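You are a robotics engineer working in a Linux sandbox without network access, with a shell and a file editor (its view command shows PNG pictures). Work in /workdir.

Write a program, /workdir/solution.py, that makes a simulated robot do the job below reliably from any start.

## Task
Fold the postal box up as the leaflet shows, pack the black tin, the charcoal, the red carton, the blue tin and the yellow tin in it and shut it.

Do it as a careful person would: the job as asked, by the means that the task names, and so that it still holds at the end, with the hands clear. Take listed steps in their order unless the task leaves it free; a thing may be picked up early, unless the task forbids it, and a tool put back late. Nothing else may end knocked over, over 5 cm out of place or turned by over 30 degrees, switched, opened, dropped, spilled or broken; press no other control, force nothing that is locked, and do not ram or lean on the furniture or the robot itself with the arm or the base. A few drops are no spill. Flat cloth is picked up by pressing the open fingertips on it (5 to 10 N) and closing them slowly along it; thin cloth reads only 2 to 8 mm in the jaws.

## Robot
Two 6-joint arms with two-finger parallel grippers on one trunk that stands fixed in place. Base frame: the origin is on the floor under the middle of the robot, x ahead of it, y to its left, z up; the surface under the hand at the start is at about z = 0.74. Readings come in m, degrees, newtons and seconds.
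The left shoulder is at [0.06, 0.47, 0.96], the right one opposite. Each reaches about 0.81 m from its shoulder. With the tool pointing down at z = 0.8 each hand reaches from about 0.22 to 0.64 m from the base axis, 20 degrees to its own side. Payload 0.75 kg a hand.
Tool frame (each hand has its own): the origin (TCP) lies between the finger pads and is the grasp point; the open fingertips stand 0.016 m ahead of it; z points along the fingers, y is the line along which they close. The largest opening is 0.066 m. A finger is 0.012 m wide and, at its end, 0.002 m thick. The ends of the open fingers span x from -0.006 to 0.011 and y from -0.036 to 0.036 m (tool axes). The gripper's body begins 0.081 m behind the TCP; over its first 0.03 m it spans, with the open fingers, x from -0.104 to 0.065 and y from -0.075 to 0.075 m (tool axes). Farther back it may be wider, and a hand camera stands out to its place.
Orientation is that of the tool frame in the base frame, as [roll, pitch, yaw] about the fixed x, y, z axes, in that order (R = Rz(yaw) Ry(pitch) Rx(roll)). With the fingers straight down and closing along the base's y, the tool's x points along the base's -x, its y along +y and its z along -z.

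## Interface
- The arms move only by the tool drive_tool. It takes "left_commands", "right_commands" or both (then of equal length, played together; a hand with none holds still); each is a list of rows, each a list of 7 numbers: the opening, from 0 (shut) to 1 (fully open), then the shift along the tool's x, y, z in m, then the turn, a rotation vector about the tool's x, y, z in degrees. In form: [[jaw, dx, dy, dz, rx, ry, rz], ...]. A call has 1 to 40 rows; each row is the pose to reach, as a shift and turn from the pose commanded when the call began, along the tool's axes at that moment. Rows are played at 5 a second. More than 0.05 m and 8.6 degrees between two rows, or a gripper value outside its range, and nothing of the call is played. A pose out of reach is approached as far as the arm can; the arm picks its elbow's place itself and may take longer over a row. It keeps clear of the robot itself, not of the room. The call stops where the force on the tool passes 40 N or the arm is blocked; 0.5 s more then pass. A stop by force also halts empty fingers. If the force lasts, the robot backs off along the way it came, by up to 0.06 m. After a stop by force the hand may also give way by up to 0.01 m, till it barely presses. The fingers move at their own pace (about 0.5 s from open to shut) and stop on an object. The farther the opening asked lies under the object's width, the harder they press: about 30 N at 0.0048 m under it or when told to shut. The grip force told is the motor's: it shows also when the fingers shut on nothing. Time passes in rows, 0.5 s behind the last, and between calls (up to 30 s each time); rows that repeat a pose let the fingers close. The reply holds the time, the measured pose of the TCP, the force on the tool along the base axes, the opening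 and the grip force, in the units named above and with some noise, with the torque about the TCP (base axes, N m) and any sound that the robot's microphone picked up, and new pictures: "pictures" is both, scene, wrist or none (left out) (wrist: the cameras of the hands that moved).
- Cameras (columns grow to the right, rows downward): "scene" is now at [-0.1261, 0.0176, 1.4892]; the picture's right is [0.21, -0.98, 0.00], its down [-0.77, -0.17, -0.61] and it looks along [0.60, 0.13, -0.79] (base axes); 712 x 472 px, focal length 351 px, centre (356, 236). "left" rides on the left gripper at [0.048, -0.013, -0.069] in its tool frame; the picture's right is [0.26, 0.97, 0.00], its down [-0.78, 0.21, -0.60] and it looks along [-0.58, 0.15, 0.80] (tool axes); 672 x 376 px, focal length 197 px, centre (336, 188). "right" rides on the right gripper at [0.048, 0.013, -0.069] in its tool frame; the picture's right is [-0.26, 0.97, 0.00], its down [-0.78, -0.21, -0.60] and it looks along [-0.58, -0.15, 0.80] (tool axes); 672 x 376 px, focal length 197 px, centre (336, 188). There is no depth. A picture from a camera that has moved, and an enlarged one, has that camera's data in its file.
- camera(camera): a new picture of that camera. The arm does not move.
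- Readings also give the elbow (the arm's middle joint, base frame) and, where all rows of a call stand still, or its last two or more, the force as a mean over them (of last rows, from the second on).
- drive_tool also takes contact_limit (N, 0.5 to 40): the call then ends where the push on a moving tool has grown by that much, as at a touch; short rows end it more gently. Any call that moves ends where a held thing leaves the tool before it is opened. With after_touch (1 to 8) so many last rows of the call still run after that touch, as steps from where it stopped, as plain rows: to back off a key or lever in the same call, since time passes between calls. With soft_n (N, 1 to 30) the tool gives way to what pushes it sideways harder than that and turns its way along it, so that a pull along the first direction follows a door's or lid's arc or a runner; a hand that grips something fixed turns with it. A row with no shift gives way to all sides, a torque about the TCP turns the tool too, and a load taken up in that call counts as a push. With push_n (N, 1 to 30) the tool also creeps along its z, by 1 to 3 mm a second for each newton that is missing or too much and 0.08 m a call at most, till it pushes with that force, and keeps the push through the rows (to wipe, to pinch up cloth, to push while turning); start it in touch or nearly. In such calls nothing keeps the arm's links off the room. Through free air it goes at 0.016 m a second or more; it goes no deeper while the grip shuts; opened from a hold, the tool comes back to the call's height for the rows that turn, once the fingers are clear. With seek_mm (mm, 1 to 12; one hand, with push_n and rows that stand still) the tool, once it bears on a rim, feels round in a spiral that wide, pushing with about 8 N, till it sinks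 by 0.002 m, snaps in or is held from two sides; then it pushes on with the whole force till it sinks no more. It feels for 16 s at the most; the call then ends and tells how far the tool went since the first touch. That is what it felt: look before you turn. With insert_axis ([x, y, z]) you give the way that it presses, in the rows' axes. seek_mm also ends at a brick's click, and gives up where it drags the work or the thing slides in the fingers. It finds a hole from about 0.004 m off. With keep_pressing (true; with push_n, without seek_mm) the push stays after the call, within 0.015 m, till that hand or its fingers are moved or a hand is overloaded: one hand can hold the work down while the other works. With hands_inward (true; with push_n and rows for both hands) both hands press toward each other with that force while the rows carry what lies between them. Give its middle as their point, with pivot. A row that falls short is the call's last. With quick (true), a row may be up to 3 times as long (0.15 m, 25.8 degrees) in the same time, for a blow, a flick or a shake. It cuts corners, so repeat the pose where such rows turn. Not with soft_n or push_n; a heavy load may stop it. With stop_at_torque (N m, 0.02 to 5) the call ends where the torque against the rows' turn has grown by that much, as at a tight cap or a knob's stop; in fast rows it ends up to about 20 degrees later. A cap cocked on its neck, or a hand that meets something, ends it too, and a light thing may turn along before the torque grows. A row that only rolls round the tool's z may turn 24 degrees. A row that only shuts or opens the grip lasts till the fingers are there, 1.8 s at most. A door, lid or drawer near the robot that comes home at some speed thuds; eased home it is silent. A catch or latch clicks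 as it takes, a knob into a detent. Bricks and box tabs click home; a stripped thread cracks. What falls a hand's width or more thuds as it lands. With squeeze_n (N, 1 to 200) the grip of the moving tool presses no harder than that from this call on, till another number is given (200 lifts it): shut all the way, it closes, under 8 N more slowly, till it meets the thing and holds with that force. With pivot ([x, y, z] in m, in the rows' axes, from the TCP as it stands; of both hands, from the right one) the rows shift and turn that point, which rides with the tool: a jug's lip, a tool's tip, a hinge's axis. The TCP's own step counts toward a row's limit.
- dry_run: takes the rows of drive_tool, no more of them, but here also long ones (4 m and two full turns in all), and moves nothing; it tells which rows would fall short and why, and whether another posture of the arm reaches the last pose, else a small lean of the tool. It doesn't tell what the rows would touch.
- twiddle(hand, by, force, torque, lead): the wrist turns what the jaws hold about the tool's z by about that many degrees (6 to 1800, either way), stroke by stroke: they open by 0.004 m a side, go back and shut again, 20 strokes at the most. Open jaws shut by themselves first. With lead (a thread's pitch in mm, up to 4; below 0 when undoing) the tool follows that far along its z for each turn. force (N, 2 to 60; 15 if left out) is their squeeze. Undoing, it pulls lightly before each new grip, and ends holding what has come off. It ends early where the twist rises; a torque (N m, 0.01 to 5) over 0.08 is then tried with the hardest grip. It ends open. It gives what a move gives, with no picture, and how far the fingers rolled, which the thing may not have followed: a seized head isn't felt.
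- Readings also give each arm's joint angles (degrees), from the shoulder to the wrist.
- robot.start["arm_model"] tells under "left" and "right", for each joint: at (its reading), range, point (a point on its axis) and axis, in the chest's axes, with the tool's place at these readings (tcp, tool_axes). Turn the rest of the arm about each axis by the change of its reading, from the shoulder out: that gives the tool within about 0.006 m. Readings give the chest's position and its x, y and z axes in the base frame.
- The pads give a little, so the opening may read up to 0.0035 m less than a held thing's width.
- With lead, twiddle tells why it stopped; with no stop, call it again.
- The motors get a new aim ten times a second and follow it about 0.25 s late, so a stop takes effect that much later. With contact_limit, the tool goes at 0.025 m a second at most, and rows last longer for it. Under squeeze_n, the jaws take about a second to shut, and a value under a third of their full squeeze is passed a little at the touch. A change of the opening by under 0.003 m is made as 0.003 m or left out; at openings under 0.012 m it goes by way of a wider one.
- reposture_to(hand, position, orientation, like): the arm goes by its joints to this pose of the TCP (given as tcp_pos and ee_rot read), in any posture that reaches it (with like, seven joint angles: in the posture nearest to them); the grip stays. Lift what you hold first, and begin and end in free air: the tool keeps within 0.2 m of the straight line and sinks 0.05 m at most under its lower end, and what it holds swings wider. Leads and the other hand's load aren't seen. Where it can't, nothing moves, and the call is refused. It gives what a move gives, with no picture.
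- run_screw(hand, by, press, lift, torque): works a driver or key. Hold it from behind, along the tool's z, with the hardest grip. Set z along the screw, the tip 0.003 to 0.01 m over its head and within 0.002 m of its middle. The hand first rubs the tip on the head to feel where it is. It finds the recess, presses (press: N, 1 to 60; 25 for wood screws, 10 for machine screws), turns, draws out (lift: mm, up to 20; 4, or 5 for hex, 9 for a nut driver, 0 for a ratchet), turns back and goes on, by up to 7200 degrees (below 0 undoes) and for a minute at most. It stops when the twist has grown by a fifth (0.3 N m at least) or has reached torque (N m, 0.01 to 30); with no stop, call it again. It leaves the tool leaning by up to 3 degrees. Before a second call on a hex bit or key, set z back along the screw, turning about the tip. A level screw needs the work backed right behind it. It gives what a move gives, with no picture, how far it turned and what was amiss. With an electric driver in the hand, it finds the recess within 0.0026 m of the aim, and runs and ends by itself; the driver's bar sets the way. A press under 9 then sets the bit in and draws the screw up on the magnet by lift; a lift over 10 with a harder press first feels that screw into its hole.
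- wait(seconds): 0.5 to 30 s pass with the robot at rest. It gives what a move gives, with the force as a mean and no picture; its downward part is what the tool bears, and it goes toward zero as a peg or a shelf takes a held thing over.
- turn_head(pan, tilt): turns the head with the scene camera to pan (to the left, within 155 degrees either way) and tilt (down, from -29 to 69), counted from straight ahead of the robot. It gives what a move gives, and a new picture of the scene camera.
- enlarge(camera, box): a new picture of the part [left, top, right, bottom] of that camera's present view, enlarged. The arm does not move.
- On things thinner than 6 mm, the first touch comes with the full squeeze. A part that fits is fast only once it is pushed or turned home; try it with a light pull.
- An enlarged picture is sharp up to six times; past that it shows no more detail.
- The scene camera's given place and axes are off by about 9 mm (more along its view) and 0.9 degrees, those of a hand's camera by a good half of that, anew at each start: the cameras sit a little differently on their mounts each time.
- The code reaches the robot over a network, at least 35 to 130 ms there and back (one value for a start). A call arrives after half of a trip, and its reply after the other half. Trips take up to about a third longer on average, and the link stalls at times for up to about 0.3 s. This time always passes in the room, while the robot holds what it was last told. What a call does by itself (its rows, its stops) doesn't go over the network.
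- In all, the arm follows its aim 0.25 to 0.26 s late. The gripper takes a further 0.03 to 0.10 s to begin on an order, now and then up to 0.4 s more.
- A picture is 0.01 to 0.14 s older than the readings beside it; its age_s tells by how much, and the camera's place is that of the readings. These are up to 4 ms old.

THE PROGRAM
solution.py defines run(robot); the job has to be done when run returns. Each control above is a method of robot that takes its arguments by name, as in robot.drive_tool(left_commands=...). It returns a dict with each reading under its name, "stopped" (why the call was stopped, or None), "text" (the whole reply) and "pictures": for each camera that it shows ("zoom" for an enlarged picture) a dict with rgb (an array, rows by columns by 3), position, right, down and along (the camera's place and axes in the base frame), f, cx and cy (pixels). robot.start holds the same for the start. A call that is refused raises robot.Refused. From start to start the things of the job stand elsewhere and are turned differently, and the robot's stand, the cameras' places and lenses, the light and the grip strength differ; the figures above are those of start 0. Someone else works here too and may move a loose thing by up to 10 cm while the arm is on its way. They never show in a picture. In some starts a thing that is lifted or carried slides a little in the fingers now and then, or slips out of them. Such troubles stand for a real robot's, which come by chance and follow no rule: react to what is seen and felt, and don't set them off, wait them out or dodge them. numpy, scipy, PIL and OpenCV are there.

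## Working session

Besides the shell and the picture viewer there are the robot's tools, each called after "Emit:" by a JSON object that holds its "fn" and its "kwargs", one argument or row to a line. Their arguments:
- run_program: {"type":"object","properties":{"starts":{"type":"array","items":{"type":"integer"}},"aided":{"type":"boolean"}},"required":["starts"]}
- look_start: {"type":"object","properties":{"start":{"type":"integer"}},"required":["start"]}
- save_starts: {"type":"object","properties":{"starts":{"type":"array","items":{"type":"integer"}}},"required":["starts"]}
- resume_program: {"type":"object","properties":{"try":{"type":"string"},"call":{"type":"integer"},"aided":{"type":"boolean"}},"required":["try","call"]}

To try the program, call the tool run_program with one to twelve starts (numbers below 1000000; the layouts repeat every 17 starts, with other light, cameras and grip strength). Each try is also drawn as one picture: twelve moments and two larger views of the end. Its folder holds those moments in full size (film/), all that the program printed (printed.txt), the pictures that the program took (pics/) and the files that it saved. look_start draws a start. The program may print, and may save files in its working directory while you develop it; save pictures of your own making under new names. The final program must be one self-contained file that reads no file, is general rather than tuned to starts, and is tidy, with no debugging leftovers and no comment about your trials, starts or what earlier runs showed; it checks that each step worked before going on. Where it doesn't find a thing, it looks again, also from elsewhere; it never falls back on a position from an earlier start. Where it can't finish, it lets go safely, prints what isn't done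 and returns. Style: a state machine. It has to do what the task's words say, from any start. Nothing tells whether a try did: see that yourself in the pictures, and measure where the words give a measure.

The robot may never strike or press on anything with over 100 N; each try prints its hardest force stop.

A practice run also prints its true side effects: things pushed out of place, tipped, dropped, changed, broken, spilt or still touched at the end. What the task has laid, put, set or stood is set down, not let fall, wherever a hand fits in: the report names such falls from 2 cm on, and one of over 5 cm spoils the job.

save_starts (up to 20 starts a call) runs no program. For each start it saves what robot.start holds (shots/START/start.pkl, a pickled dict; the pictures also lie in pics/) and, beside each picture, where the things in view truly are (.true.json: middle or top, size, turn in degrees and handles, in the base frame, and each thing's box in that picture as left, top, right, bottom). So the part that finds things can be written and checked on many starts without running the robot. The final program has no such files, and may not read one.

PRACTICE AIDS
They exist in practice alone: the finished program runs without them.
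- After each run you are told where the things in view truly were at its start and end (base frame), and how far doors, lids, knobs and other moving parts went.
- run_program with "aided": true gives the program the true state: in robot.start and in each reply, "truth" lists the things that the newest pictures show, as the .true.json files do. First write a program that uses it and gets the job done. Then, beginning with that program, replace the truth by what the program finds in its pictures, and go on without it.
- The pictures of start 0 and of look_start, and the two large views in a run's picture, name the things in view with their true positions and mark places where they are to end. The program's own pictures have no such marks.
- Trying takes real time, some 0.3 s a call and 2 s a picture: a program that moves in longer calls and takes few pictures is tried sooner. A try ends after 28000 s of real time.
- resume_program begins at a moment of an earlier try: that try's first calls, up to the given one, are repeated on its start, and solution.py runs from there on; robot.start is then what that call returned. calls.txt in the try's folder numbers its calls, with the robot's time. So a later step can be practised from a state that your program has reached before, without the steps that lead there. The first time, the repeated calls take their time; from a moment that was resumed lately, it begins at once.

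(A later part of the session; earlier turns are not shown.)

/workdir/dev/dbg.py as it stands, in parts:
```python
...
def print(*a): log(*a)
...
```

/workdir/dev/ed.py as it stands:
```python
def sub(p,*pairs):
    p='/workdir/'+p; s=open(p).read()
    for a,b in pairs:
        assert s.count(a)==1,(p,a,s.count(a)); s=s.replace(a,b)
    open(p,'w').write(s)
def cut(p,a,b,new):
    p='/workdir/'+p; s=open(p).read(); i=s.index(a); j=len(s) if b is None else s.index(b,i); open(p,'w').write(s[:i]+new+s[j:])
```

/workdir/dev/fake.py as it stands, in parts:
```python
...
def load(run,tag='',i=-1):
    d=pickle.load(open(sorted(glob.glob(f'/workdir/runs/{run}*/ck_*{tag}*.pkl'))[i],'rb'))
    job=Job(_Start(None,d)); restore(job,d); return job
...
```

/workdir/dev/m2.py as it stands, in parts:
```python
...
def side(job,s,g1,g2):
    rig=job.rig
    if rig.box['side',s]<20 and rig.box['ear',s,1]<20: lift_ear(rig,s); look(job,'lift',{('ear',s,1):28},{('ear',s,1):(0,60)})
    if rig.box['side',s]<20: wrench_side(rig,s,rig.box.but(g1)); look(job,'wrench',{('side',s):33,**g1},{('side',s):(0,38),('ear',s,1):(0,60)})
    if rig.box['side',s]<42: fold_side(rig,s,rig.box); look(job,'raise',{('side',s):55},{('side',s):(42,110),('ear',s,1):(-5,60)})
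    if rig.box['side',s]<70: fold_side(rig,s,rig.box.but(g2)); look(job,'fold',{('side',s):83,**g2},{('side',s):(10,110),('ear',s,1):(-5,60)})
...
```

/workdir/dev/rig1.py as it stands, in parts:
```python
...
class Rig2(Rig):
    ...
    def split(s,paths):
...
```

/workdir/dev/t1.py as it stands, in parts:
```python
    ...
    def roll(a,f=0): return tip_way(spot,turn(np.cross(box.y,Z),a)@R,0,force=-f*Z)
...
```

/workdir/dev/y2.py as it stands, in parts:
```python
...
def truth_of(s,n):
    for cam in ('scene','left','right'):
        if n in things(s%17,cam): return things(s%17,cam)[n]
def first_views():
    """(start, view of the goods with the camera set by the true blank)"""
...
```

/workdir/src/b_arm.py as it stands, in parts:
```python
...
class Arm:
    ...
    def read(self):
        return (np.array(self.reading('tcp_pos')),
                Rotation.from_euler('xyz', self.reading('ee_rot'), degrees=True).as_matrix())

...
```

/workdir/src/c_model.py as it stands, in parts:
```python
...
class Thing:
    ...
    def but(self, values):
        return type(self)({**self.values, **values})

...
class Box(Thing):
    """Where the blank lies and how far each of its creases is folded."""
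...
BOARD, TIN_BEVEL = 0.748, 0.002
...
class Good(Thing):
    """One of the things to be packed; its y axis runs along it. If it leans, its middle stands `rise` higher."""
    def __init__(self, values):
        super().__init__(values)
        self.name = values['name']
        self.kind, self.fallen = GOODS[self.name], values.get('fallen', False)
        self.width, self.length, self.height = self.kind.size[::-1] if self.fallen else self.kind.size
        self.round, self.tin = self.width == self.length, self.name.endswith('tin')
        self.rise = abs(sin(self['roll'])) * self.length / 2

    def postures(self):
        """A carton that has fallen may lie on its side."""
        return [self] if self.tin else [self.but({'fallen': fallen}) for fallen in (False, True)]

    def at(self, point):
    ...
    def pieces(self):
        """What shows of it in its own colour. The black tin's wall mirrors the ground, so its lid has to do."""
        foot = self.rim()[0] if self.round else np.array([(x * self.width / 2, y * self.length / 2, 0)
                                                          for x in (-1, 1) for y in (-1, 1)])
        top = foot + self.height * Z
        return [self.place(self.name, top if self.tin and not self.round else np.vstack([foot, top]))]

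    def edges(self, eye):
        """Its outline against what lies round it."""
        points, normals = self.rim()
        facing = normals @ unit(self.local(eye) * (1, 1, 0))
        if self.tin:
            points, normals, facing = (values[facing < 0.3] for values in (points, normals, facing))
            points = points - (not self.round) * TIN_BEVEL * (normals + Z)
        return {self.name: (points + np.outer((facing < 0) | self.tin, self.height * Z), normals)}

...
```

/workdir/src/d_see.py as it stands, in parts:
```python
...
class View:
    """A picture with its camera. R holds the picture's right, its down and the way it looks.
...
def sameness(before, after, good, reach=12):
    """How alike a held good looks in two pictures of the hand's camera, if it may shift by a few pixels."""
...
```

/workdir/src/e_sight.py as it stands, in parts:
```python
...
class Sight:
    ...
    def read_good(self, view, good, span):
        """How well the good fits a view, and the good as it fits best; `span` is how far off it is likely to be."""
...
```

```bash
cd /workdir && cat src/z_run.py src/j_pack.py
```

```text
# ------------------------------------------------------------------- the job

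# A step of the job: `place` is where the box best stands for it, and `plan` fits it to a place of the box, or fails.
# A fold also has `act` to carry the plan out, the `outcomes` that it may leave, and the creases that are `loose` in it.
Step = namedtuple('Step', 'name place plan act outcomes loose', defaults=[None, [{}], {}])
SWEPT = {'front': 51, 'top': 51, 'inner': 7}
TRIES = 5


def side_name(s):
    return 'near' if s == NEAR else 'far'


def side_step(box, s):
    """Each of a side's steps wants a place that will do for the ones after it, while there is a hold to move it by."""
    side, ear, name = ('side', s), ('ear', s, BACK), f'{side_name(s)} side'
    place = Place(0.445, -0.175, 184) if s == NEAR else Place(0.375, -0.185, 165)

    def wrench(rig, box):
        plan_side(s, rig, box.but({side: 28}))
        plan_side(s, rig, box.but({side: 55}))
        return plan_wrench(s, rig, box)

    def lift(rig, box):
        if box['side', -s] > 70:
            wrench(rig, box.but({ear: 28}))
        return plan_lift(s, rig, box)

    if box[side] > 42:
        return Step(f'fold the {name} up', place, partial(plan_side, s), fold_side,
                    [{side: 89, ear: -8, ('ear', s, FRONT): -15}], {side: (18, 110), ear: (-30, 60)})
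    if box[side] > 18:
        return Step(f'raise the {name}', place, partial(plan_side, s), fold_side,
                    [{side: 55}], {side: (0, 80), ear: (-5, 60)})
    if box[ear] > 15:
        return Step(f'bend the {name}', place, wrench, wrench_side, [{side: 29}], {side: (0, 40), ear: (0, 60)})
    return Step(f'lift the back ear of the {name}', place, lift, lift_ear, [{ear: 28}], {ear: (0, 60)})


def ear_step(s, t):
    return Step(f'fold in the {side_name(s)} {"back" if t == BACK else "front"} ear', Place(0.372, -0.195, 180),
                partial(plan_ear, s, t), fold_ear, [{('ear', s, t): 0.585 * EAR_TWIST[t]}], {('ear', s, t): (-30, 110)})


def wing_step(s):
    place = Place(0.395, -0.125, 180) if s == NEAR else Place(0.38, -0.12, 162)
    return Step(f'fold in the {side_name(s)} wing', place, partial(plan_wing, s), twist,
                [{('wing', s): 91}], {'back': (20, 90), ('wing', s): (0, 110)})


SWEEP_STEP = Step('fold the front wall up', Place(0.39, -0.16, 180), plan_sweep, sweep_front,
                  [SWEPT], {'front': (0, 75), 'top': (0, 75)})
TUCK_STEP = Step('fold the inner wall down', Place(0.39, -0.105, 178), plan_tuck, tuck_front,
                 [TUCKED], {'front': (15, 75), 'inner': (0, 75)})
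SEAT_STEP = Step('press the tabs home', Place(0.39, -0.12, 180), plan_seat, seat_front)
RAISE_STEP = Step('fold the back wall up', Place(0.395, -0.125, 180), plan_raise, raise_lid,
                  [{'back': 44, 'lid': 10}], {'back': (0, 90), 'lid': (0, 40)})
FLAP_STEP = Step('fold the flap in', Place(0.39, -0.12, 172), plan_flap, twist,
                 [{'flap': 65}], {'back': (20, 90), 'flap': (0, 110)})
RESEAT_STEP = SEAT_STEP._replace(name='press the tabs home again, as holding the wall loosens them')
SHUT_STEP = Step('shut the lid', Place(0.385, -0.1, 182), plan_shut, shut_lid,
                 [{'back': 89, 'lid': 91, 'flap': 87}], {'back': (35, 92), 'lid': (0, 96)})
PACKING_PLACE = Place(0.355, -0.04, 186, margin=0.002, overhang=0.024)


class Job:
    """The state machine. Each state is a method that returns the next one; a Setback leads to `recover`."""

    def __init__(self, robot):
        self.rig = Rig(robot)
        self.sight = Sight(self.rig)
        self.tries, self.setbacks, self.seatings, self.folded = Counter(), 0, 0, False
        self.step, self.plan, self.guesses, self.loose = None, None, [], {}
        self.packed = {}
        self.after_setback = 'find_box'

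    def run(self, state='find_box'):
        while state:
            try:
                state = getattr(self, state)()
            except (Setback, ValueError, cv2.error) as setback:
                print(f'setback: {setback}')
                state = 'recover' if self.attempt('recover', 8 * TRIES) else 'give_up'

    def attempt(self, what, most=TRIES):
        """Count a try; false once there have been too many."""
        self.tries[what] += 1
        return self.tries[what] <= most

    def park(self):
        self.rig.right.park()
        self.rig.left.park()

    def next_fold(self):
        """The leaflet's first step that the box still lacks before it can be packed."""
        box, clicked = self.rig.box, self.rig.clicks > 0
        flat = sorted((s for s in (NEAR, FAR) if box['side', s] < 70),
                      key=lambda s: self.tries['no room', side_step(box, s).name])
        if flat:
            begun = [s for s in flat if box['side', s] > 18 or box['ear', s, BACK] > 15]
            ready = [s for s in flat if self.plan_for(side_step(box, s))]
            return side_step(box, (begun or ready or flat)[0])
        if box['front'] < 30 and box['top'] < 30:
            for s, t in itertools.product((NEAR, FAR), (BACK, FRONT)):
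                if box['ear', s, t] < 65:
                    return ear_step(s, t)
            return SWEEP_STEP
        if box['inner'] < 80 or not clicked and self.tries[TUCK_STEP.name] <= self.seatings:
            return TUCK_STEP
        if not clicked or not self.seatings:
            return SEAT_STEP
        if box['back'] < 28:
            return RAISE_STEP
        for s in (NEAR, FAR):
            if box['wing', s] < 75:
                return wing_step(s)
        if box['flap'] < 45:
            return FLAP_STEP
        return None if self.tries[RESEAT_STEP.name] else RESEAT_STEP

    def place_for(self, step):
        """Where a step is best done. Each time that no room was found for it, less is asked for."""
        slack = 0.006 * self.tries['no room', step.name]
        return step.place._replace(margin=step.place.margin - slack, overhang=step.place.overhang + slack)

    def plan_for(self, step):
        """The step's plan for the box where it stands, if there is one."""
        with suppress(Setback):
            if overhang(self.rig, self.rig.box) < self.place_for(step).overhang + 0.008:
                return step.plan(self.rig, self.rig.box)
        return None

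    def heed(self, doubt):
        """Whether to stop for a doubt about a good. One that keeps coming back is overruled every third time."""
        self.tries[doubt] += 1
        return self.tries[doubt] % 3 > 0

    def is_packed(self, good):
        """Whether a good has been set down in the box and still lies there."""
        box = self.rig.box
        return (good.name in self.packed and clear_of_walls(box, good)
                and np.linalg.norm(box.local(good.centre) - self.packed[good.name]) < 0.014)

    # The states.

    def find_box(self):
        if not self.attempt('find the box'):
            return 'give_up'
        self.park()
        self.sight.find_blank()
        self.sight.map_table()
        return 'measure_arms'

    def measure_arms(self):
        self.sight.calibrate(self.rig.right, 14)
        self.sight.calibrate(self.rig.left, 12)
        self.sight.map_table()
        self.after_setback, self.guesses = 'look_round', [self.rig.box]
        return 'decide'

    def look(self):
        """See what the last step has done to the box. The more setbacks in a row, the less the guesses count."""
        self.park()
        head_start = 50 / max(1, self.setbacks) ** 2
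        self.guesses, self.loose = [self.sight.survey(self.guesses, self.loose, head_start)], {}
        return 'decide'

    def look_round(self):
        """After a setback, a good may be what was in the way."""
        self.look()
        if not self.folded:
            with suppress(Setback):
                self.sight.find_goods()
        return 'decide'

    def decide(self):
        if self.step is SHUT_STEP:
            return None if self.rig.box['back'] + self.rig.box['lid'] > 172 else 'fold'
        self.step = self.next_fold()
        self.folded = self.step is None
        return 'find_goods' if self.folded else 'fold'

    def fold(self):
        step, box = self.step, self.rig.box
        plan = self.plan_for(step)
        if plan is None:
            return 'move_box'
        if not self.attempt(step.name):
            return 'give_up'
        self.guesses, self.loose = [box, *map(box.but, step.outcomes)], step.loose
        step.act(self.rig, *plan)
        self.guesses, self.setbacks = self.guesses[1:] + self.guesses[:1], 0
        self.seatings += step is SEAT_STEP
        return 'look'

    def move_box(self):
        rig, step = self.rig, self.step
        if not self.attempt(('move', step.name), TRIES + 1):
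            return 'give_up'
        choice = choose_place(rig, self.place_for(step), step.plan)
        if choice is None:
            self.tries['no room', step.name] += 1
            return 'decide'
        goal, move, *how = choice
        self.guesses, self.loose = [goal, rig.box], step.loose
        move(rig, goal, *how)
        self.loose, self.setbacks = {}, 0
        rig.goods = {name: carried(good, rig.box, goal) for name, good in rig.goods.items()}
        return 'look'

    def find_goods(self):
        self.sight.find_goods()
        return 'choose_good'

    def choose_good(self):
        """Go on with the first good that isn't packed. One that fell into the box and offers no grip stays there."""
        goods = self.rig.goods.values()
        for good in goods:
            name = f'pack the {good.name}'
            if self.is_packed(good) or self.rig.covers(good) or not self.attempt(name, 3 * TRIES):
                continue
            if pairs := ways_to_pack(self.rig, good):
                self.step = Step(name, PACKING_PLACE, partial(plan_good, pairs))
                self.plan = self.plan_for(self.step)
                return 'move_box' if self.attempt('bring the box to the goods', 1) or not self.plan else 'reach'
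        if not all(map(self.rig.box.holds, goods)):
            raise Setback('a good offers no grip')
        self.step = SHUT_STEP
        return 'fold'

    def reach(self):
        take = self.plan[0]
        name = take.good.name
        reach_for(self.rig.left, take)
        seen = self.sight.at_hand(take.good)
        if seen is None and self.heed(('gone', name)):
            raise Setback(f'the {name} is not where it was')
        if seen and not lies_ready(take, seen) and self.heed(('shifted', name)):
            self.rig.goods[name] = seen
            return 'choose_good'
        return 'pack'

    def pack(self):
        arm, (take, put) = self.rig.left, self.plan
        name = take.good.name
        self.packed.pop(name, None)
        grip_good(arm, take)
        before = self.sight.hand_view(arm)
        carry_good(arm, take, put)
        same = sameness(before, self.sight.hand_view(arm), take.good)
        print('     at hand same', round(same, 2), take[2:], put.lean)  # dev
        if same < 0.4 and self.heed(('slid', name)):
            raise Setback(f'the {name} has slid in the fingers')
        short = lower_good(arm, take, put)
        if short > 0.025 or short > 0.005 and self.heed(('blocked', name)):
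            raise Setback(f'something is in the way of the {name}')
        leave_good(arm, put)
        self.rig.goods[name], self.packed[name] = put.good, self.rig.box.local(put.good.centre)
        return 'look'

    def recover(self):
        self.setbacks += 1
        self.rig.back_out()
        return self.after_setback

    def give_up(self):
        self.rig.back_out()
        for arm in (self.rig.right, self.rig.left):
            with suppress(Setback):
                arm.park()
        undone = [] if self.folded else ['folding the box up']
        undone += [f'packing the {name}' for name in GOODS if name not in self.packed]
        print(f'not done: {", ".join([*undone, "shutting the lid"])}')


def run(robot):
    Job(robot).run()


# ------------------------------------------------------------------- packing
# The left hand grips each good across its width and sets it down in its place, where the wings and the flap pass it.

CARRY_LEVEL = TABLE + 0.066
RELEASE = 0.006
WALLS = [name for name in PANELS if name != 'floor']
SLOT_SHIFTS = [(x, y) for x in (0, -0.002, 0.002, -0.004, 0.004, -0.007, 0.007) for y in (0, -0.004)]
SPARE_SLOTS = [(x, y, CARD) for x in np.arange(-0.06, 0.061, 0.012) for y in np.arange(-0.04, 0.033, 0.012)]
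LEANS = 0, -6, -12, -17, 8
ROUND_GRIPS = (0, 0), (8, 0), (14, 0), (19, 0)
LONG_GRIPS = ((0, 0), (10, 0), (20, 0), (26, 0.006), (30, 0.01), (10, 0.015), (30, 0.018), (35, 0.01), (25, 0.024),
              (35, 0.02))

# How the hand stands at a good: pitched along it, off its middle, leaning across it, and open wider by the gap.
Grip = namedtuple('Grip', 'good flip pitch offset lean gap')


@cache
def hand_wires(opening):
    """Points close together on the edges of the fingers and of the hand, in the tool's frame."""
    h = np.arange(0, 0.09, 0.003)
    fingers = [TIP + np.column_stack([a * (0.006 + 0.3 * h), b * (opening / 2 + thick), -h])
               for a in (-1, 1) for b in (-1, 1) for thick in (0.09 * h, np.minimum(0.002 + 0.47 * h, 0.037))]
    return np.vstack(fingers + [np.linspace(p, (0, 0, -0.085), 24) for p in HAND_BODY[:len(HAND_CORNERS) + 2]])


def grip_ways(grip):
    """The open fingers over a good and round it. A good held off its middle may swing down, so it goes higher."""
    good = grip.good
    opening = min(OPEN, good.width + grip.gap)
    height = 0.003 + 0.006 * sin(grip.pitch) + 0.4 * opening * abs(sin(grip.lean))
    low = tip_way(good(0, -grip.offset, height), tool_axes(good.x, grip.lean, grip.pitch), opening)
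    low = low._replace(picking=True)
    return [shifted(low, (max(0.02, CARRY_LEVEL - good['z']) + 1.4 * grip.offset + good.rise) * Z), low]


def hand_fits(grip, goods, box=None):
    """Whether there is room for the hand in this grip between these goods and the box's walls."""
    low = grip_ways(grip)[1]
    points = low.p + hand_wires(low.opening) @ (low.R @ grip.flip).T
    return (all(good.distance(points).min() > 0.0015 for good in goods)
            and (box is None or box.distance(points, WALLS).min() > 0.0015))


def clear_of_walls(box, good):
    """Whether a good lies in the box so that the wings and the flap can pass it."""
    x, y, _ = box.local(good.pieces()[0]).T
    return np.abs(x).max() < 0.086 and -0.068 < y.min() and y.max() < 0.078


def carried(good, box, goal):
    """A good as it lies once the box, with what is in it, has been moved to the goal."""
    if not box.holds(good):
        return good
    return good.at(goal(*box.local(good.centre))).but({'yaw': good['yaw'] + goal['yaw'] - box['yaw']})


def grips_that_fit(arm, good, goods, box):
    yaws = (180, 200, 160, 220, 135, 250, 110) if good.round else 90 + (good['yaw'] - 90) % 180 + np.array([0, 180])
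    for lean, (pitch, offset), flip in itertools.product(LEANS, ROUND_GRIPS if good.round else LONG_GRIPS, FLIPS):
        grips = (Grip(good.facing(yaw), flip, pitch, offset, lean, gap)
                 for gap in (0.02, 0.012, 0.006) if gap * abs(lean) < 0.21 for yaw in yaws)
        yield from itertools.islice((grip for grip in grips if arm.strain(grip_ways(grip)[::-1], flip) <= 0
                                     and hand_fits(grip, goods, box)), 1)


def ways_to_take(rig, good, others):
    """The grips that pick a good up. At need the box has to move off, or the fingers wedge other goods aside."""
    walls = rig.box if rig.box.holds(good) else None
    tops = [other.at(other.centre - 0.014 * Z) for other in others]
    for goods, box in (others, rig.box), (others, walls), (tops, walls):
        if takes := list(grips_that_fit(rig.left, good, goods, box)):
            return takes
    return []


def spots_for(box, good, inside, points):
    """The good set down at those of these points of the box where it has room, each with what speaks against it."""
    for point, heading in itertools.product(points, (0, 15, 30, -15, -30) if good.round else (0,)):
        spot = good.at(box(*point)).but({'yaw': box['yaw'] + heading, 'roll': 0})
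        rim = spot.place(spot.name, spot.rim()[0] + 0.005 * Z)
        if clear_of_walls(box, spot) and all(other.distance(rim).min() > 0.002 for other in inside):
            yield np.abs(np.subtract(point, (*good.kind.slot, CARD))) @ (1, 1, 5) / 0.003 + abs(heading) / 15, spot


def ways_to_pack(rig, good):
    """Pairs of grips that take a good and set it down, the plainest first.

    If its own place in the box is blocked, it goes elsewhere on the floor or on top of another good.
    """
    box, others = rig.box, [other for other in rig.goods.values() if other is not good]
    inside, takes, pairs = [other for other in others if box.holds(other)], ways_to_take(rig, good, others), []
    own = [(*np.add(good.kind.slot, shift), CARD) for shift in SLOT_SHIFTS]
    tops = [box.local(other(0, 0, other.height)) for other in inside if other['z'] < TABLE + 2 * CARD]
    for points in own, SPARE_SLOTS + tops:
        changes = sorted(((cost + abs(lean) / 10, spot, lean) for cost, spot in spots_for(box, good, inside, points)
                          for lean in (0, -3, -5, 3)), key=itemgetter(0))
        for take in takes:
            awkward = take.offset / 0.003 + take.pitch / 15 + abs(take.lean) / 6 + (0.02 - take.gap) / 0.005
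            puts = ((awkward + cost, take, take._replace(good=spot, lean=take.lean + lean, gap=RELEASE))
                    for cost, spot, lean in changes)
            pairs += itertools.islice((pair for pair in puts if hand_fits(pair[2], inside, box)), 4)
        if pairs:
            break
    return [pair[1:] for pair in sorted(pairs, key=itemgetter(0))]


def plan_good(pairs, rig, box):
    for pair in pairs:
        take, put = (grip._replace(good=carried(grip.good, rig.box, box)) for grip in pair)
        (above, low), (over, down) = grip_ways(take), grip_ways(put)
        if (all(rig.left.strain(ways, take.flip) <= 0 for ways in ([down], [low], [above, *between(above, over, 6)]))
                and hand_fits(take, [], box)):
            return take, put
    raise Setback('a place in the box is out of reach')


def reach_for(arm, take):
    above = grip_ways(take)[0]
    higher = shifted(above, 0.025 * Z)
    arm.jump(higher if arm.strain([higher], take.flip) <= 0 else above, flip=take.flip)
    arm.move(arm.way._replace(opening=above.opening), above, above, above, step=0.02)


def lies_ready(take, seen):
    """Whether a good, as the hand's camera shows it, lies so that the open fingers will pass round it."""
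    across, along, _ = np.abs(take.good.local(seen.centre))
    turned = 0 if seen.round else abs(sin(seen['yaw'] - take.good['yaw']))
    return seen.fallen == take.good.fallen and across < 0.001 + 0.3 * take.gap and along < 0.006 and turned < 0.15


def grip_good(arm, take):
    good, low = take.good, grip_ways(take)[1]
    arm.lower(shifted(low, (good.height - 0.011) * Z))
    arm.lower(low)
    arm.grip(0, 5)
    show(arm, 'gripped')
    if not 0.014 < arm.opening < good.width + 0.008:
        raise Setback(f'the fingers missed the {good.name}')


def carry_good(arm, take, put):
    above, over = (grip_ways(grip)[0]._replace(opening=0) for grip in (take, put))
    with holding(arm):
        arm.move(above, *[shifted(over, take.good.rise * Z)] * 3, step=0.02, carrying=True)
    show(arm, 'over')


def lower_good(arm, take, put):
    """Lower a good till it rests on something; tells how far short of its place that is.

    A good that was picked up leaning is held lightly, so that it swivels level as its low end lands.
    """
    down = grip_ways(put)[1]._replace(opening=0)
    with holding(arm):
        if take.good.rise:
            arm.grip(0, squeeze_n=5, carrying=True)
        for height in (0.034, 0.022, 0.011, -0.002):
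            arm.move(*[shifted(down, height * Z)] * 2, step=0.006, carrying=True)
            if arm.here.p[2] - arm.way.p[2] > 0.0045:
                break
    show(arm, 'set')
    short = max(0, arm.here.p[2] - down.p[2] - 0.003)
    arm.move(shifted(down, short * Z))
    return short


def leave_good(arm, put):
    arm.grip(arm.opening + RELEASE + 0.002, squeeze_n=200)
    arm.shift(0.02 * Z, step=0.007)
    arm.move(grip_ways(put)[0]._replace(opening=arm.way.opening))


@contextmanager
def holding(arm):
    """Watch over a carried thing. Once it has slipped out, the hand's way back is straight up."""
    held = arm.opening
    try:
        yield
    finally:
        if arm.opening < held - 0.004:
            rise = max(0, CARRY_LEVEL + 0.03 - arm.tip()[2])
            arm.rig.trail = [{arm: [shifted(arm.here, rise * Z), arm.here]}]
            raise Setback('it slipped from the fingers')
```

```bash
cd /workdir && cat dev/h1.py dev/greg.py dev/y4.py; grep -n "pieces()\|\.edges(" src/*.py; sed -n 58,66p src/d_see.py
```

```text
exec(open('/workdir/dev/fake.py').read())
def draw(view,box,k=1):
    im=cv2.resize(view.rgb.clip(0,255).astype(np.uint8),None,fx=k,fy=k,interpolation=cv2.INTER_CUBIC)[:,:,::-1].copy()
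    for u,v in view.outline(box,box.edges(view.eye)):
        if abs(u)<5000 and abs(v)<5000: cv2.circle(im,(int((u+0.5)*k*16-8),int((v+0.5)*k*16-8)),20,(0,0,255),-1,cv2.LINE_AA,4)
    return im
def sheet(ims,cols=2,path='/tmp/a.png'):
    h=max(i.shape[0] for i in ims); w=max(i.shape[1] for i in ims); rows=(len(ims)+cols-1)//cols; W=np.zeros((h*rows,w*cols,3),np.uint8)
    for i,m in enumerate(ims): W[i//cols*h:i//cols*h+m.shape[0],i%cols*w:i%cols*w+m.shape[1]]=m
    cv2.imwrite(path,W)
def desc(b): return f"{b.centre[:2].round(3)} {b['yaw']:.1f} "+' '.join(f"{short(n)}={b[n]:.0f}" for n in PANELS if abs(b[n])>1)
def why(arm,ways,flip,beside=None):
    q=None; out=[]
    beside = arm.other.body(arm.other.joints) if beside is None else beside
    for i,way in enumerate(ways):
        last,q=q,arm.joints_for(way,None,flip); aim=q+arm.load_of(q,way); p,R=forward(arm.hand,q); x,_,z=(p+HAND_POINTS@R.T).T
        d={'lo%d'%(JOINT_RANGE[:,0]-aim).argmax():(JOINT_RANGE[:,0]-aim).max(),'hi%d'%(aim-JOINT_RANGE[:,1]).argmax():(aim-JOINT_RANGE[:,1]).max(),'straight':STRAIGHT_WRIST-least_bend(q if last is None else last,q),
           'jump':0 if last is None else np.abs(q-last)[[3,5]].max()-190,'plate':1000*np.minimum(PLATE_EDGE-x,PLATE_TOP-z).max(),'lee':-1000*arm.rig.leeway(way,flip),'apart':1000*(APART-cdist(arm.body(q),beside).min())}
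        out+=[(k,round(v,1),i) for k,v in d.items() if v>0]
    best={}
    for k,v,i in out:
        if v>best.get(k,(0,))[0]: best[k]=(v,i)
    return ' '.join(f'{k}={v:.0f}@{i}' for k,(v,i) in best.items()) or 'ok'
"""regression of find_goods on saved checkpoints: old vs new stand()"""
exec(open('/workdir/dev/h1.py').read())
import os,re
log=lambda *a: None
def old_stand(self, view, good):
    ray = good.centre - view.eye
    return good.at(view.eye + ray * (self.rig.level_under(good) + good.rise - view.eye[2]) / ray[2])
new_stand=Sight.stand; n=0
for d in sorted(sum((glob.glob(f'/workdir/runs/{r}*') for r in sys.argv[1:]),[])):
    enl=[int(l.split()[0]) for l in open(d+'/calls.txt') if 'enlarge' in l]
    zooms=sorted(glob.glob(d+'/pics/*_zoom.png'),key=lambda f:int(f.split('/')[-1].split('_')[0]))
    if len(enl)!=len(zooms): print(d,'mismatch',len(enl),len(zooms)); continue
    for i,ck in enumerate(sorted(glob.glob(d+'/ck_*decide.pkl'))):
        c=int(ck.split('ck_')[1][:4]); res=[]
        if c+1 not in enl: continue
        for st in (old_stand,new_stand):
            job=load(d.split('/')[-1],'decide',i); s=job.sight; Sight.stand=st
            if job.rig.box['flap']<45 or job.step is SHUT_STEP: break
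            v=View(loadpic(zooms[enl.index(c+1)]),s.grey,*s.pose); out={}
            for g in sorted(job.rig.goods.values(), key=lambda good: (job.rig.box.holds(good), -good['z'])):
                if not job.rig.covers(g):
                    f,h=s.read_good(v,g,0.3); out[g.name]=f,h
                    if f>0.25: job.rig.goods[g.name]=h
            res.append(out)
        if len(res)==2:
            n+=1
            for k in res[0]:
                (f0,a),(f1,b)=res[0][k],res[1].get(k,(0,None))
                if b is None or np.linalg.norm(a.centre-b.centre)>0.002 or b['z']>0.76: print(d[-12:],c,k,f'{f0:.2f}',a.centre,f'{f1:.2f}',b and b.centre)
print(n,'views')
exec(open('/workdir/dev/y2.py').read().split("if __name__")[0])
V=first_views(); ims=[]; n='blue tin'
for s in (127,76,110,136):
    v=V[s]; m=v.looking_for(GOODS[n].colour); t=truth_of(s,n); c=truth_of(s,'red carton')['centre']
    score,patch=find(m,Good({'name':n,'x':c[0],'y':c[1],'z':BOARD,'yaw':180}),[180],0.3)
    f,h=fit_good(m,patch); print(s,round(score,2),1000*(patch.centre-t['centre'])[:2],round(f,2),1000*(h.centre-t['centre'])[:2],v.f/np.linalg.norm(v.eye-t['centre']))
    im=v.rgb.clip(0,255).astype(np.uint8); im2=im.copy(); im2[m.mask>0]=(255,0,0)
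    ims+=[crop(v,t['centre'],i,200) for i in (im,im2,draw(v,patch)[:,:,::-1].copy(),draw(v,h)[:,:,::-1].copy())]
sheet(ims,4)
src/d_see.py:84:        edges = box.edges(self.eye)
src/d_see.py:104:        edges = [box.edges(view.eye) for view in views]
src/d_see.py:152:    for points in thing.pieces():
src/d_see.py:307:    cv2.fillConvexPoly(mask, cv2.convexHull(before.project(good.pieces()[0]).astype(np.int32)), 1)
src/e_sight.py:123:            cv2.fillConvexPoly(rest.mask, cv2.convexHull(view.project(patch.pieces()[0]).astype(np.int32)), 0)
src/h_front.py:26:        x, _, z = np.vstack(box.pieces()).T
src/j_pack.py:49:    x, y, _ = box.local(good.pieces()[0]).T
        normals = np.vstack([n @ box.frame(name)[0].T for name, (p, n) in edges.items()])
        tangents = np.vstack([np.cross(n, Z) @ box.frame(name)[0].T for name, (p, n) in edges.items()])
        uv = self.project(points)
        along = self.project(points + 0.0012 * tangents) - uv
        across = along[:, ::-1] * (1, -1) / (np.linalg.norm(along, axis=1, keepdims=True) + 1e-9)
        across *= np.sign(((self.project(points + 0.001 * normals) - uv) * across).sum(axis=1, keepdims=True) + 1e-9)
        line = uv[:, None] + across[:, None] * np.arange(-reach - 3, reach + 4)[:, None]
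        colour = sum(self.sample(self.smooth, line + k * along[:, None]) for k in (-1, 0, 1)) / 3
        change = colour[:, 4:-2] - colour[:, 2:-4]
```

```bash
cd /workdir && grep -ln "sameness" dev/*.py; grep -ln "at_hand" dev/*.py; cat dev/fake.py | head -70; cat dev/full.py | head -60; grep -h "at hand same" runs/10[0-2]*/log.txt runs/09*/log.txt 2>/dev/null | awk '{print $4}' | sort -n | head -30 | tr '\n' ' '; grep -n "def level_under" -A14 src/b_arm.py; grep -n "def covers" -A8 src/b_arm.py; grep -n "WORKSPACE" src/*.py
```

```text
dev/w5.py
import glob,pickle,time,json,sys
from PIL import Image
for f in sorted(glob.glob('/workdir/src/*.py')): exec(compile(open(f).read(),f,'exec'))
_p=print
RESUME=''; exec(open('/workdir/dev/dbg.py').read()); print=_p
np.set_printoptions(precision=3, suppress=True, linewidth=200)
def load(run,tag='',i=-1):
    d=pickle.load(open(sorted(glob.glob(f'/workdir/runs/{run}*/ck_*{tag}*.pkl'))[i],'rb'))
    job=Job(_Start(None,d)); restore(job,d); return job
def loadpic(f):
    d=json.load(open(f[:-4]+'.json')); d['rgb']=np.array(Image.open(f).convert('RGB')); return d
def things(s,cam='scene'):
    T=json.load(open(f'/workdir/shots/{s}/pics/000_{cam}.true.json')); T=T['things'] if isinstance(T,dict) else T
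    return {t['name']:t for t in T}
def fake_job(s):
    """a job at start s as after calibration, from the truth"""
    d=pickle.load(open(sorted(glob.glob('/workdir/runs/069_start25/ck_*cal*.pkl'))[-1],'rb'))
    job=Job(_Start(None,d)); rig=job.rig; T=things(s); t=T['postal box']
    for a in (rig.left,rig.right): a.errors=np.zeros(18); a.errors[11]=-0.011
    rig.box=Box({'x':t['centre'][0],'y':t['centre'][1],'yaw':t['yaw']})
    p=loadpic(f'/workdir/shots/{s}/pics/000_scene.png'); w=View(p,table_colour(p)); w=fit_camera(w,w,rig.box,rig.box)
    for n in GOODS:
        for cam in ('scene','left','right'):
            if n in things(s,cam): t=things(s,cam)[n]; break
        rig.goods[n]=Good({'name':n,'x':t['centre'][0],'y':t['centre'][1],'z':BOARD,'yaw':t['yaw']+(90 if t['size'][0]>t['size'][1]+.005 else 0)})
    m=cv2.morphologyEx((w.smooth.max(axis=2)<75).astype(np.uint8),cv2.MORPH_CLOSE,np.ones((11,11),np.uint8)); m=cv2.dilate(m,np.ones((9,9),np.uint8))
    P=w.on_level(np.dstack(np.indices(m.shape)[::-1]),TABLE); by=np.mean([g['y'] for g in rig.goods.values()])
    w.smooth[(m>0)&(P[...,0]>0.4)&(P[...,0]<0.6)&(P[...,1]<by-0.085)&(P[...,1]>by-0.62)]=128; w.smooth=cv2.medianBlur(w.smooth,3)
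    rig.table=Table(w,rig.box,rig.goods.values()); job.wide=w
    return job
UP={('side',1):84,('side',-1):84}; EARS={**UP,**{('ear',s,t):84 for s in (1,-1) for t in (1,-1)}}
TRAY={**EARS,**TUCKED}; OPENBOX={**TRAY,'back':44,'lid':10,('wing',1):91,('wing',-1):91,'flap':65}
def fmap(title,fn,vals={},yaws=(160,180,200),xs=np.arange(0.34,0.481,0.02),ys=(-0.06,-0.10,-0.14,-0.18,-0.22,-0.26,-0.30)):
    print(title,' x=',xs.round(2),yaws); t0=time.time()
    for y in ys:
        row=[]
        for yaw in yaws:
            r=''
            for x in xs:
                try: k=fn(Box({'x':x,'y':y,'yaw':yaw,**vals})); r+=k if isinstance(k,str) else '#'
                except Setback as e: r+='.' if 'reach' in str(e) else '-'
            row.append(r)
        print('  y=%.2f'%y,'   '.join(row))
    print('  %.0f ms each'%((time.time()-t0)*1000/len(ys)/len(xs)/len(yaws)))
VERBOSE.update(["pack","tabs"])
def run(robot): drive(robot,most=8)
0.14 0.24 0.25 0.26 0.35 0.39 0.46 0.46 0.52 0.55 0.56 0.57 0.58 0.58 0.64 0.64 0.65 0.65 0.65 0.67 0.67 0.68 0.7 0.7 0.7 0.7 0.71 0.72 0.73 0.73 326:    def level_under(self, good):
327-        """What a good at this place stands on: another good, the box's floor, the board or the table."""
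328-        for other in self.goods.values():
329-            if other.name != good.name and self.box.holds(other) and other.distance(good(0, 0, 0.005)[None])[0] < 0.008:
330-                return other['z'] + other.height
331-        if self.box.holds(good):
332-            return TABLE + CARD
333-        return TABLE if self.table is not None and self.table.apart[Table.cells(good.centre)] > 0 else BOARD
334-
335-    def covers(self, good):
336-        """Whether another good lies on this one."""
337-        return any(other['z'] > good['z'] + 0.015 and good.distance(other.centre[None])[0] < 0.008
338-                   for other in self.goods.values())
339-
340-    def gap(self, points, picking=False):
335:    def covers(self, good):
336-        """Whether another good lies on this one."""
337-        return any(other['z'] > good['z'] + 0.015 and good.distance(other.centre[None])[0] < 0.008
338-                   for other in self.goods.values())
339-
340-    def gap(self, points, picking=False):
341-        """The least room between these points and the things on the table, the box left out."""
342-        low = points[points[:, 2] < TABLE + 0.06]
343-        goods = [good for good in self.goods.values() if len(low) and not picking and not self.box.holds(good)]
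src/a_geom.py:78:WORKSPACE = {'x': 0.42, 'y': 0.0}
src/e_sight.py:163:            find(wide.looking_for(GOODS[name].colour), Good({'name': name, **WORKSPACE, 'yaw': 180}),
src/e_sight.py:179:        flat = Box({**WORKSPACE, 'yaw': 0})
```

```bash
cd /workdir && cat dev/w5.py dev/dbg.py; ls runs/102_start151 | head -50; ls runs/102_start151/pics | tail -30
```

```text
exec(open('/workdir/dev/h1.py').read())
S=pickle.load(open(glob.glob(f'/workdir/runs/086*/shots.pkl')[0],'rb'))
for a,b in zip(S,S[1:]):
    if (a['tag'],b['tag'])!=('down','over'): continue
    g=Good(a['take'][0]); A=View(a['pic'],146,*a['pose']); B=View(b['pic'],146,*b['pose']); out=[]
    for d in (0,20,30,50):
        C=copy.copy(B); C.rgb=np.roll(B.rgb,(-d,d//4),(0,1)); out.append(sameness(A,C,g))
    _p(g.name,np.round(out,2))
import pickle,base64,zlib,time,builtins
np.set_printoptions(precision=4, suppress=True, linewidth=200)
ANG={}; VERBOSE=set(); CUR=['']
_log=[]
def log(*a):
    with open('log.txt','a') as f: builtins.print(*a,file=f)
def print(*a): log(*a)
def say(*a): log(*a); builtins.print(*a)
def short(n):
    return n if isinstance(n,str) else n[0]+('N' if n[1]>0 else 'F')+('' if len(n)<3 else 'b' if n[2]>0 else 'f')
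TN={'front wall':'front','wall top':'top','inner wall':'inner','back wall':'back','lid':'lid','lid flap':'flap'}
for _s,_w in ((1,'right'),(-1,'left')):
    TN.update({f'{_w} side':('side',_s),f'{_w} front ear':('ear',_s,-1),f'{_w} back ear':('ear',_s,1),f'{_w} lid wing':('wing',_s)})
def _note(self,name,reply):
    self.calls=getattr(self,'calls',0)+1
    for l in reply['text'].split('\n'):
        if l and not l.startswith(('clock','left_','right_','chest','head pan','left joints allow','right joints allow','stops so far','taken')) and 'of its own' not in l: log(f'   [{self.calls}] TEXT',l[:200])
    if 'truth' in reply and reply.get('pictures'):
        T=reply['truth']; T=T['things'] if isinstance(T,dict) else T; self.T={t['name']:t for t in T}
Rig.note=_note
def told(rig,tag,est=None):
    out=[]; T=getattr(rig,'T',{})
    if 'postal box' in T:
        t=T['postal box']; out.append(f"true {t['centre'][:2]} {t['yaw']:.0f}"+(f" TILT {t['tilt']} z {t['centre'][2]}" if t['tilt'] else ''))
    if est is not None: out.append(f"est {est.centre[:2].round(3)} {wrap(est['yaw']):.1f}")
    now={TN[n[11:]]:t['now'] for n,t in T.items() if n[11:] in TN and 'now' in t}
    for n in PANELS:
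        changed=n in now and abs(now[n]-ANG.get(n,0))>0.9; e=est[n] if est is not None else None
        if changed: ANG[n]=now[n]
        if changed or (e is not None and abs(e-ANG.get(('e',n),0))>1.5): out.append(f"{short(n)}={now.get(n,'')}"+(f"/{e:.0f}" if e is not None else '')); ANG['e',n]=e if e is not None else ANG.get(('e',n),0)
    log(f"[{rig.calls}] {tag} t={rig.readings['clock']}",', '.join(out))
_survey=Sight.survey
def survey(self,*a):
    b=_survey(self,*a); told(self.rig,f'  survey {self.fit:.2f}',b); return b
Sight.survey=survey
_find_good=Sight.find_good
def find_good(self,good,view):
    _find_good(self,good,view); rig=self.rig; g=rig.goods[good.name]; t=getattr(rig,'T',{}).get(g.name)
    if np.linalg.norm(g.centre-good.centre)<0.001 and not rig.box.holds(g): return
    log(f"   {g.name} {'in box '+str((rig.box.local(g.centre)*1000).round()) if rig.box.holds(g) else g.centre.round(3)} yaw {wrap(g['yaw']-rig.box['yaw']*rig.box.holds(g)):.0f}",
        '' if t is None else f"err {((g.centre-t['centre'])*1000).round(1)} {(g['yaw']-t['yaw']+45)%90-45:.0f} tilt {t['tilt']}")
    return g
Sight.find_good=find_good
def plain(v):
    if isinstance(v,(Box,Good)): return ('@'+type(v).__name__,v.values)
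    if isinstance(v,Way): return ('@Way',tuple(v))
    if isinstance(v,Table): return ('@Table',v.__dict__)
    if isinstance(v,Step): return '@shut' if v is SHUT_STEP else None
    if isinstance(v,Counter): return ('@Counter',dict(v))
    if type(v) is dict: return {k:plain(x) for k,x in v.items()}
    if type(v) is list: return [plain(x) for x in v]
    return v
def rich(v):
    if type(v) is str and v=='@shut': return SHUT_STEP
    if type(v) is tuple and len(v)==2 and isinstance(v[0],str) and v[0][0]=='@':
        if v[0]=='@Table': t=Table.__new__(Table); t.__dict__.update(v[1]); t.height=np.where(t.height<0.05,Table.LOW,t.height); return t
        return Way(*v[1]) if v[0]=='@Way' else {'@Box':Box,'@Good':Good,'@Counter':Counter}[v[0]](v[1])
    if type(v) is dict: return {k:rich(x) for k,x in v.items()}
    if type(v) is list: return [rich(x) for x in v]
    return v
def _plain(o,skip): return {k:plain(v) for k,v in o.__dict__.items() if k not in skip}
def checkpoint(job,tag):
    rig=job.rig; w=job.sight.whole
    d=dict(job=_plain(job,('rig','sight')),rig=_plain(rig,('robot','left','right','readings','T','trail')),left=_plain(rig.left,('rig',)),right=_plain(rig.right,('rig',)),
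           readings={k:v for k,v in rig.readings.items() if k not in('pictures','truth','text')},pose=job.sight.pose,grey=job.sight.grey,whole=None if w is None else (w.eye,w.R,w.f,w.middle,w.rgb.shape),ANG=ANG)
    pickle.dump(d,open(f'ck_{rig.calls:04d}_{tag}.pkl','wb'))
def restore(job,d):
    rig=job.rig
    for o,k in ((job,'job'),(rig,'rig'),(rig.left,'left'),(rig.right,'right')): o.__dict__.update(rich(d[k]))
    rig.readings=d['readings']; job.sight.pose=d['pose']; job.sight.grey=d['grey']; ANG.update(d['ANG'])
    w=job.sight.whole=View.__new__(View); w.eye,w.R,w.f,w.middle,shape=d['whole']; w.rgb=np.zeros(shape,np.float32)
class _Start:
    def __init__(s,robot,d): s.r=robot; s.start=d['readings']
    def __getattr__(s,k): return getattr(s.r,k)
def begin(robot):
    if not RESUME: return Job(robot)
    d=pickle.loads(zlib.decompress(base64.b64decode(RESUME))); job=Job(_Start(robot,d)); restore(job,d); return job
def truth(rig,tag='',*names):
    rig.call('enlarge',camera='scene',box=[150,100,600,400]); T=getattr(rig,'T',{})
    got={TN[k[11:]]:t['now'] for k,t in T.items() if k[11:] in TN and 'now' in t}; t=T.get('postal box')
    if 'pack' in CUR[0] and CUR[0][9:] in T:
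        g=T[CUR[0][9:]]; log('      TRUE good-tip',((np.array(g['centre'])-rig.left.tip())*1000).round(),g['yaw'],'tilt',g['tilt']); return
    log(f'   [{rig.calls}] TRUE',tag,f"{t['centre']} {t['yaw']:.0f} tilt {t['tilt']}" if t else '',' '.join(f"{short(n)}={a}" for n,a in got.items() if abs(a)>1.5 or n in names))
    return got
def show(arm,tag='',T=True):
    h=arm.here; log('    ',tag,arm.hand[0],'err',np.round((h.p-arm.way.p)*1000,1),np.round(to_rotvec(h.R@arm.way.R.T),1),'F',arm.reading('contact_force'),'w',arm.opening,arm.reading('gripper_force'))
    if T and any(v in CUR[0] for v in VERBOSE): truth(arm.rig)
class Halt(Exception): pass
def watched(job,stop=None,most=99):
    """log each state, checkpoint before each decision; stop before the step whose name holds `stop`"""
    job.bad=[]
    def wrapped(name):
        fn=getattr(Job,name)
        def state(self):
            step=self.step.name if self.step and name in ('fold','move_box','pack','reach') else ''
            if step: CUR[0]=step if name!='move_box' else 'move'
            if stop and stop in step: raise Halt(step)
            if name=='decide': checkpoint(self,'decide')
            t0=time.process_time()
            if step or name in ('recover','give_up'): log(f'[{getattr(self.rig,"calls",0)}] == {name} {step}')
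            try: return fn(self)
            except Setback as e:
                import traceback
                BAD.append(f'{name} {step}: {str(e)[:70]}'); log('   SETBACK',e,[f'{f.name}:{f.lineno}' for f in traceback.extract_tb(e.__traceback__)[-4:]])
                if len(BAD)>most: raise Halt('too many setbacks')
                raise
            finally:
                if time.process_time()-t0>6: log(f'   cpu {time.process_time()-t0:.0f}s in {name}')
        return state
    for name in STATES: setattr(job,name,partial(wrapped(name),job))
    return job
BAD=[]; STATES='find_box measure_arms look look_round decide fold move_box find_goods choose_good reach pack recover give_up'.split()
def drive(robot,stop=None,most=99,first=None):
    import traceback
    job=watched(begin(robot),stop,most); d=job.__dict__
    global _plain
    old=_plain
    _plain=lambda o,skip: old(o,(*skip,*STATES,'bad','plan'))
    try: job.run(first or ('decide' if RESUME else 'find_box'))
    except Halt as e: say('halted',e)
    except Exception as e: say('FAILED',repr(e)[:300],[f'{f.name}:{f.lineno}' for f in traceback.extract_tb(e.__traceback__)[-6:]])
    say(f"calls {job.rig.calls} t={job.rig.readings['clock']:.0f} last: {job.step and job.step.name}; again:",{k:v for k,v in job.tries.items() if v>1+(k=='pack the black tin') and k[:5]!='bring'})
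    for b in BAD[:8]: builtins.print('  ',b)
    return job
def guarded(fn):
    def run(robot):
        import traceback
        try: fn(robot)
        except Exception as e:
            say('FAILED',repr(e)[:300],[f'{f.name}:{f.lineno}' for f in traceback.extract_tb(e.__traceback__)[-5:]])
    return run
def on_level(self, pixels, z):
    """Where the rays through these pixels meet a level plane."""
    d = (np.asarray(pixels, float) - self.middle) / self.f
    d = np.concatenate([d, np.ones_like(d[..., :1])], axis=-1) @ self.R.T
    return self.eye + d * (z - self.eye[2]) / d[..., 2:]
View.on_level=on_level
calls.txt
ck_0102_decide.pkl
ck_0115_decide.pkl
ck_0123_decide.pkl
ck_0133_decide.pkl
ck_0144_decide.pkl
ck_0161_decide.pkl
ck_0170_decide.pkl
ck_0183_decide.pkl
ck_0193_decide.pkl
ck_0204_decide.pkl
ck_0221_decide.pkl
ck_0240_decide.pkl
ck_0259_decide.pkl
ck_0278_decide.pkl
ck_0297_decide.pkl
ck_0313_decide.pkl
ck_0322_decide.pkl
ck_0367_decide.pkl
ck_0375_decide.pkl
ck_0391_decide.pkl
ck_0411_decide.pkl
ck_0431_decide.pkl
ck_0451_decide.pkl
ck_0459_decide.pkl
ck_0478_decide.pkl
ck_0507_decide.pkl
ck_0530_decide.pkl
ck_0553_decide.pkl
ck_0576_decide.pkl
ck_0580_decide.pkl
ck_0584_decide.pkl
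ck_0588_decide.pkl
ck_0592_decide.pkl
ck_0596_decide.pkl
ck_0600_decide.pkl
ck_0604_decide.pkl
ck_0608_decide.pkl
film
film.png
log.txt
pics
printed.txt
solution.py
636_zoom.json
636_zoom.png
639_zoom.json
639_zoom.png
640_zoom.json
640_zoom.png
643_zoom.json
643_zoom.png
644_zoom.json
644_zoom.png
647_zoom.json
647_zoom.png
648_zoom.json
648_zoom.png
651_zoom.json
651_zoom.png
652_zoom.json
652_zoom.png
655_zoom.json
655_zoom.png
656_zoom.json
656_zoom.png
659_zoom.json
659_zoom.png
660_zoom.json
660_zoom.png
663_zoom.json
663_zoom.png
664_zoom.json
664_zoom.png
```

```bash
cd /workdir && cp -r src bak/src_102 && cat > /tmp/e1.py <<'EOF'
exec(open('/workdir/dev/ed.py').read())
sub('src/c_model.py',
('''        self.round, self.tin = self.width == self.length, self.name.endswith('tin')
''','''        self.round, self.tin = self.width == self.length, self.name.endswith('tin')
        self.mirrors = values.get('mirrors', self.name in ('black tin', 'blue tin'))
'''),
('''        """A carton that has fallen may lie on its side."""
        return [self] if self.tin else [self.but({'fallen': fallen}) for fallen in (False, True)]
''','''        """A carton that has fallen may lie on its side. A round tin's wall may show its colour or mirror the ground."""
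        if self.tin and not self.round:
            return [self]
        return [self.but({'mirrors' if self.round else 'fallen': so}) for so in (False, True)]
'''),
('''        """What shows of it in its own colour. The black tin's wall mirrors the ground, so its lid has to do."""
''','''        """What shows of it in its own colour. Where its wall mirrors the ground, its lid has to do."""
'''),
('''top if self.tin and not self.round else np.vstack([foot, top]))]''','''top if self.mirrors else np.vstack([foot, top]))]'''),
('''        if self.tin:
            points, normals, facing''','''        if self.mirrors:
            points, normals, facing'''),
('''(facing < 0) | self.tin,''','''(facing < 0) | self.mirrors,'''),
)
EOF
python3 /tmp/e1.py && cat > dev/y5.py <<'EOF'
exec(open('/workdir/dev/y2.py').read().split("if __name__")[0])
job=load('102_start151','decide',0); sight=job.sight; V=first_views()
for n in ('yellow tin','blue tin'):
    R=[]
    for s,v in V.items():
        if s in (117,121): continue
        t=truth_of(s,n); c=truth_of(s,'red carton')['centre']; job.rig.table=None; job.rig.goods={}; job.rig.box=Box({'x':0.4,'y':-0.5,'yaw':180})
        f,h=sight.read_good(v,Good({'name':n,'x':c[0],'y':c[1],'z':BOARD,'yaw':180}),0.3)
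        R.append((s,f,*(1000*(h.centre[:2]-t['centre'][:2])),h.mirrors))
    R=np.array(R); k=np.argsort(R[:,1])[:5]
    print(n,'fit med %.2f'%np.median(R[:,1]),'worst',[(int(s),round(f,2)) for s,f in R[k,:2]],'err mean',R[:,2:].mean(0).round(1),'sd',R[:,2:].std(0).round(1),'max',np.abs(R[:,2:]).max(0).round(1))
    for m in (0,1):
        Q=R[R[:,4]==m]
        if len(Q): print('-',m,len(Q),Q[:,2:4].mean(0).round(1),Q[:,2:4].std(0).round(1))
S=pickle.load(open(glob.glob(f'/workdir/runs/086*/shots.pkl')[0],'rb'))
for a,b in zip(S,S[1:]):
    if (a['tag'],b['tag'])!=('down','over'): continue
    for g in Good(a['take'][0]).postures():
        if not g.round: continue
        A=View(a['pic'],146,*a['pose']); B=View(b['pic'],146,*b['pose']); out=[]
        for d in (0,20,30,50):
            C=copy.copy(B); C.rgb=np.roll(B.rgb,(-d,d//4),(0,1)); out.append(sameness(A,C,g))
        print(g.name,g.mirrors,np.round(out,2))
EOF
python3 dev/y5.py | grep -v "^ "
```

```text
yellow tin fit med 0.81 worst [(122, np.float64(0.53)), (151, np.float64(0.59)), (110, np.float64(0.62)), (120, np.float64(0.65)), (152, np.float64(0.67))] err mean [ 1.1 -2.4  0.5] sd [1.9 1.  0.5] max [5.5 5.1 1. ]
- 0 30 [ 2. -2.] [1.8 1. ]
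- 1 34 [ 0.2 -2.8] [1.6 0.9]
blue tin fit med 0.81 worst [(34, np.float64(0.81)), (46, np.float64(0.81)), (45, np.float64(0.81)), (43, np.float64(0.81)), (59, np.float64(0.81))] err mean [ 0.1 -4.   1. ] sd [1.8 0.8 0. ] max [3.8 5.7 1. ]
- 1 64 [ 0.1 -4. ] [1.8 0.8]
blue tin False [0.72 0.21 0.1  0.05]
blue tin True [0.77 0.18 0.09 0.06]
yellow tin False [0.44 0.27 0.17 0.1 ]
yellow tin True [0.69 0.29 0.19 0.07]
```

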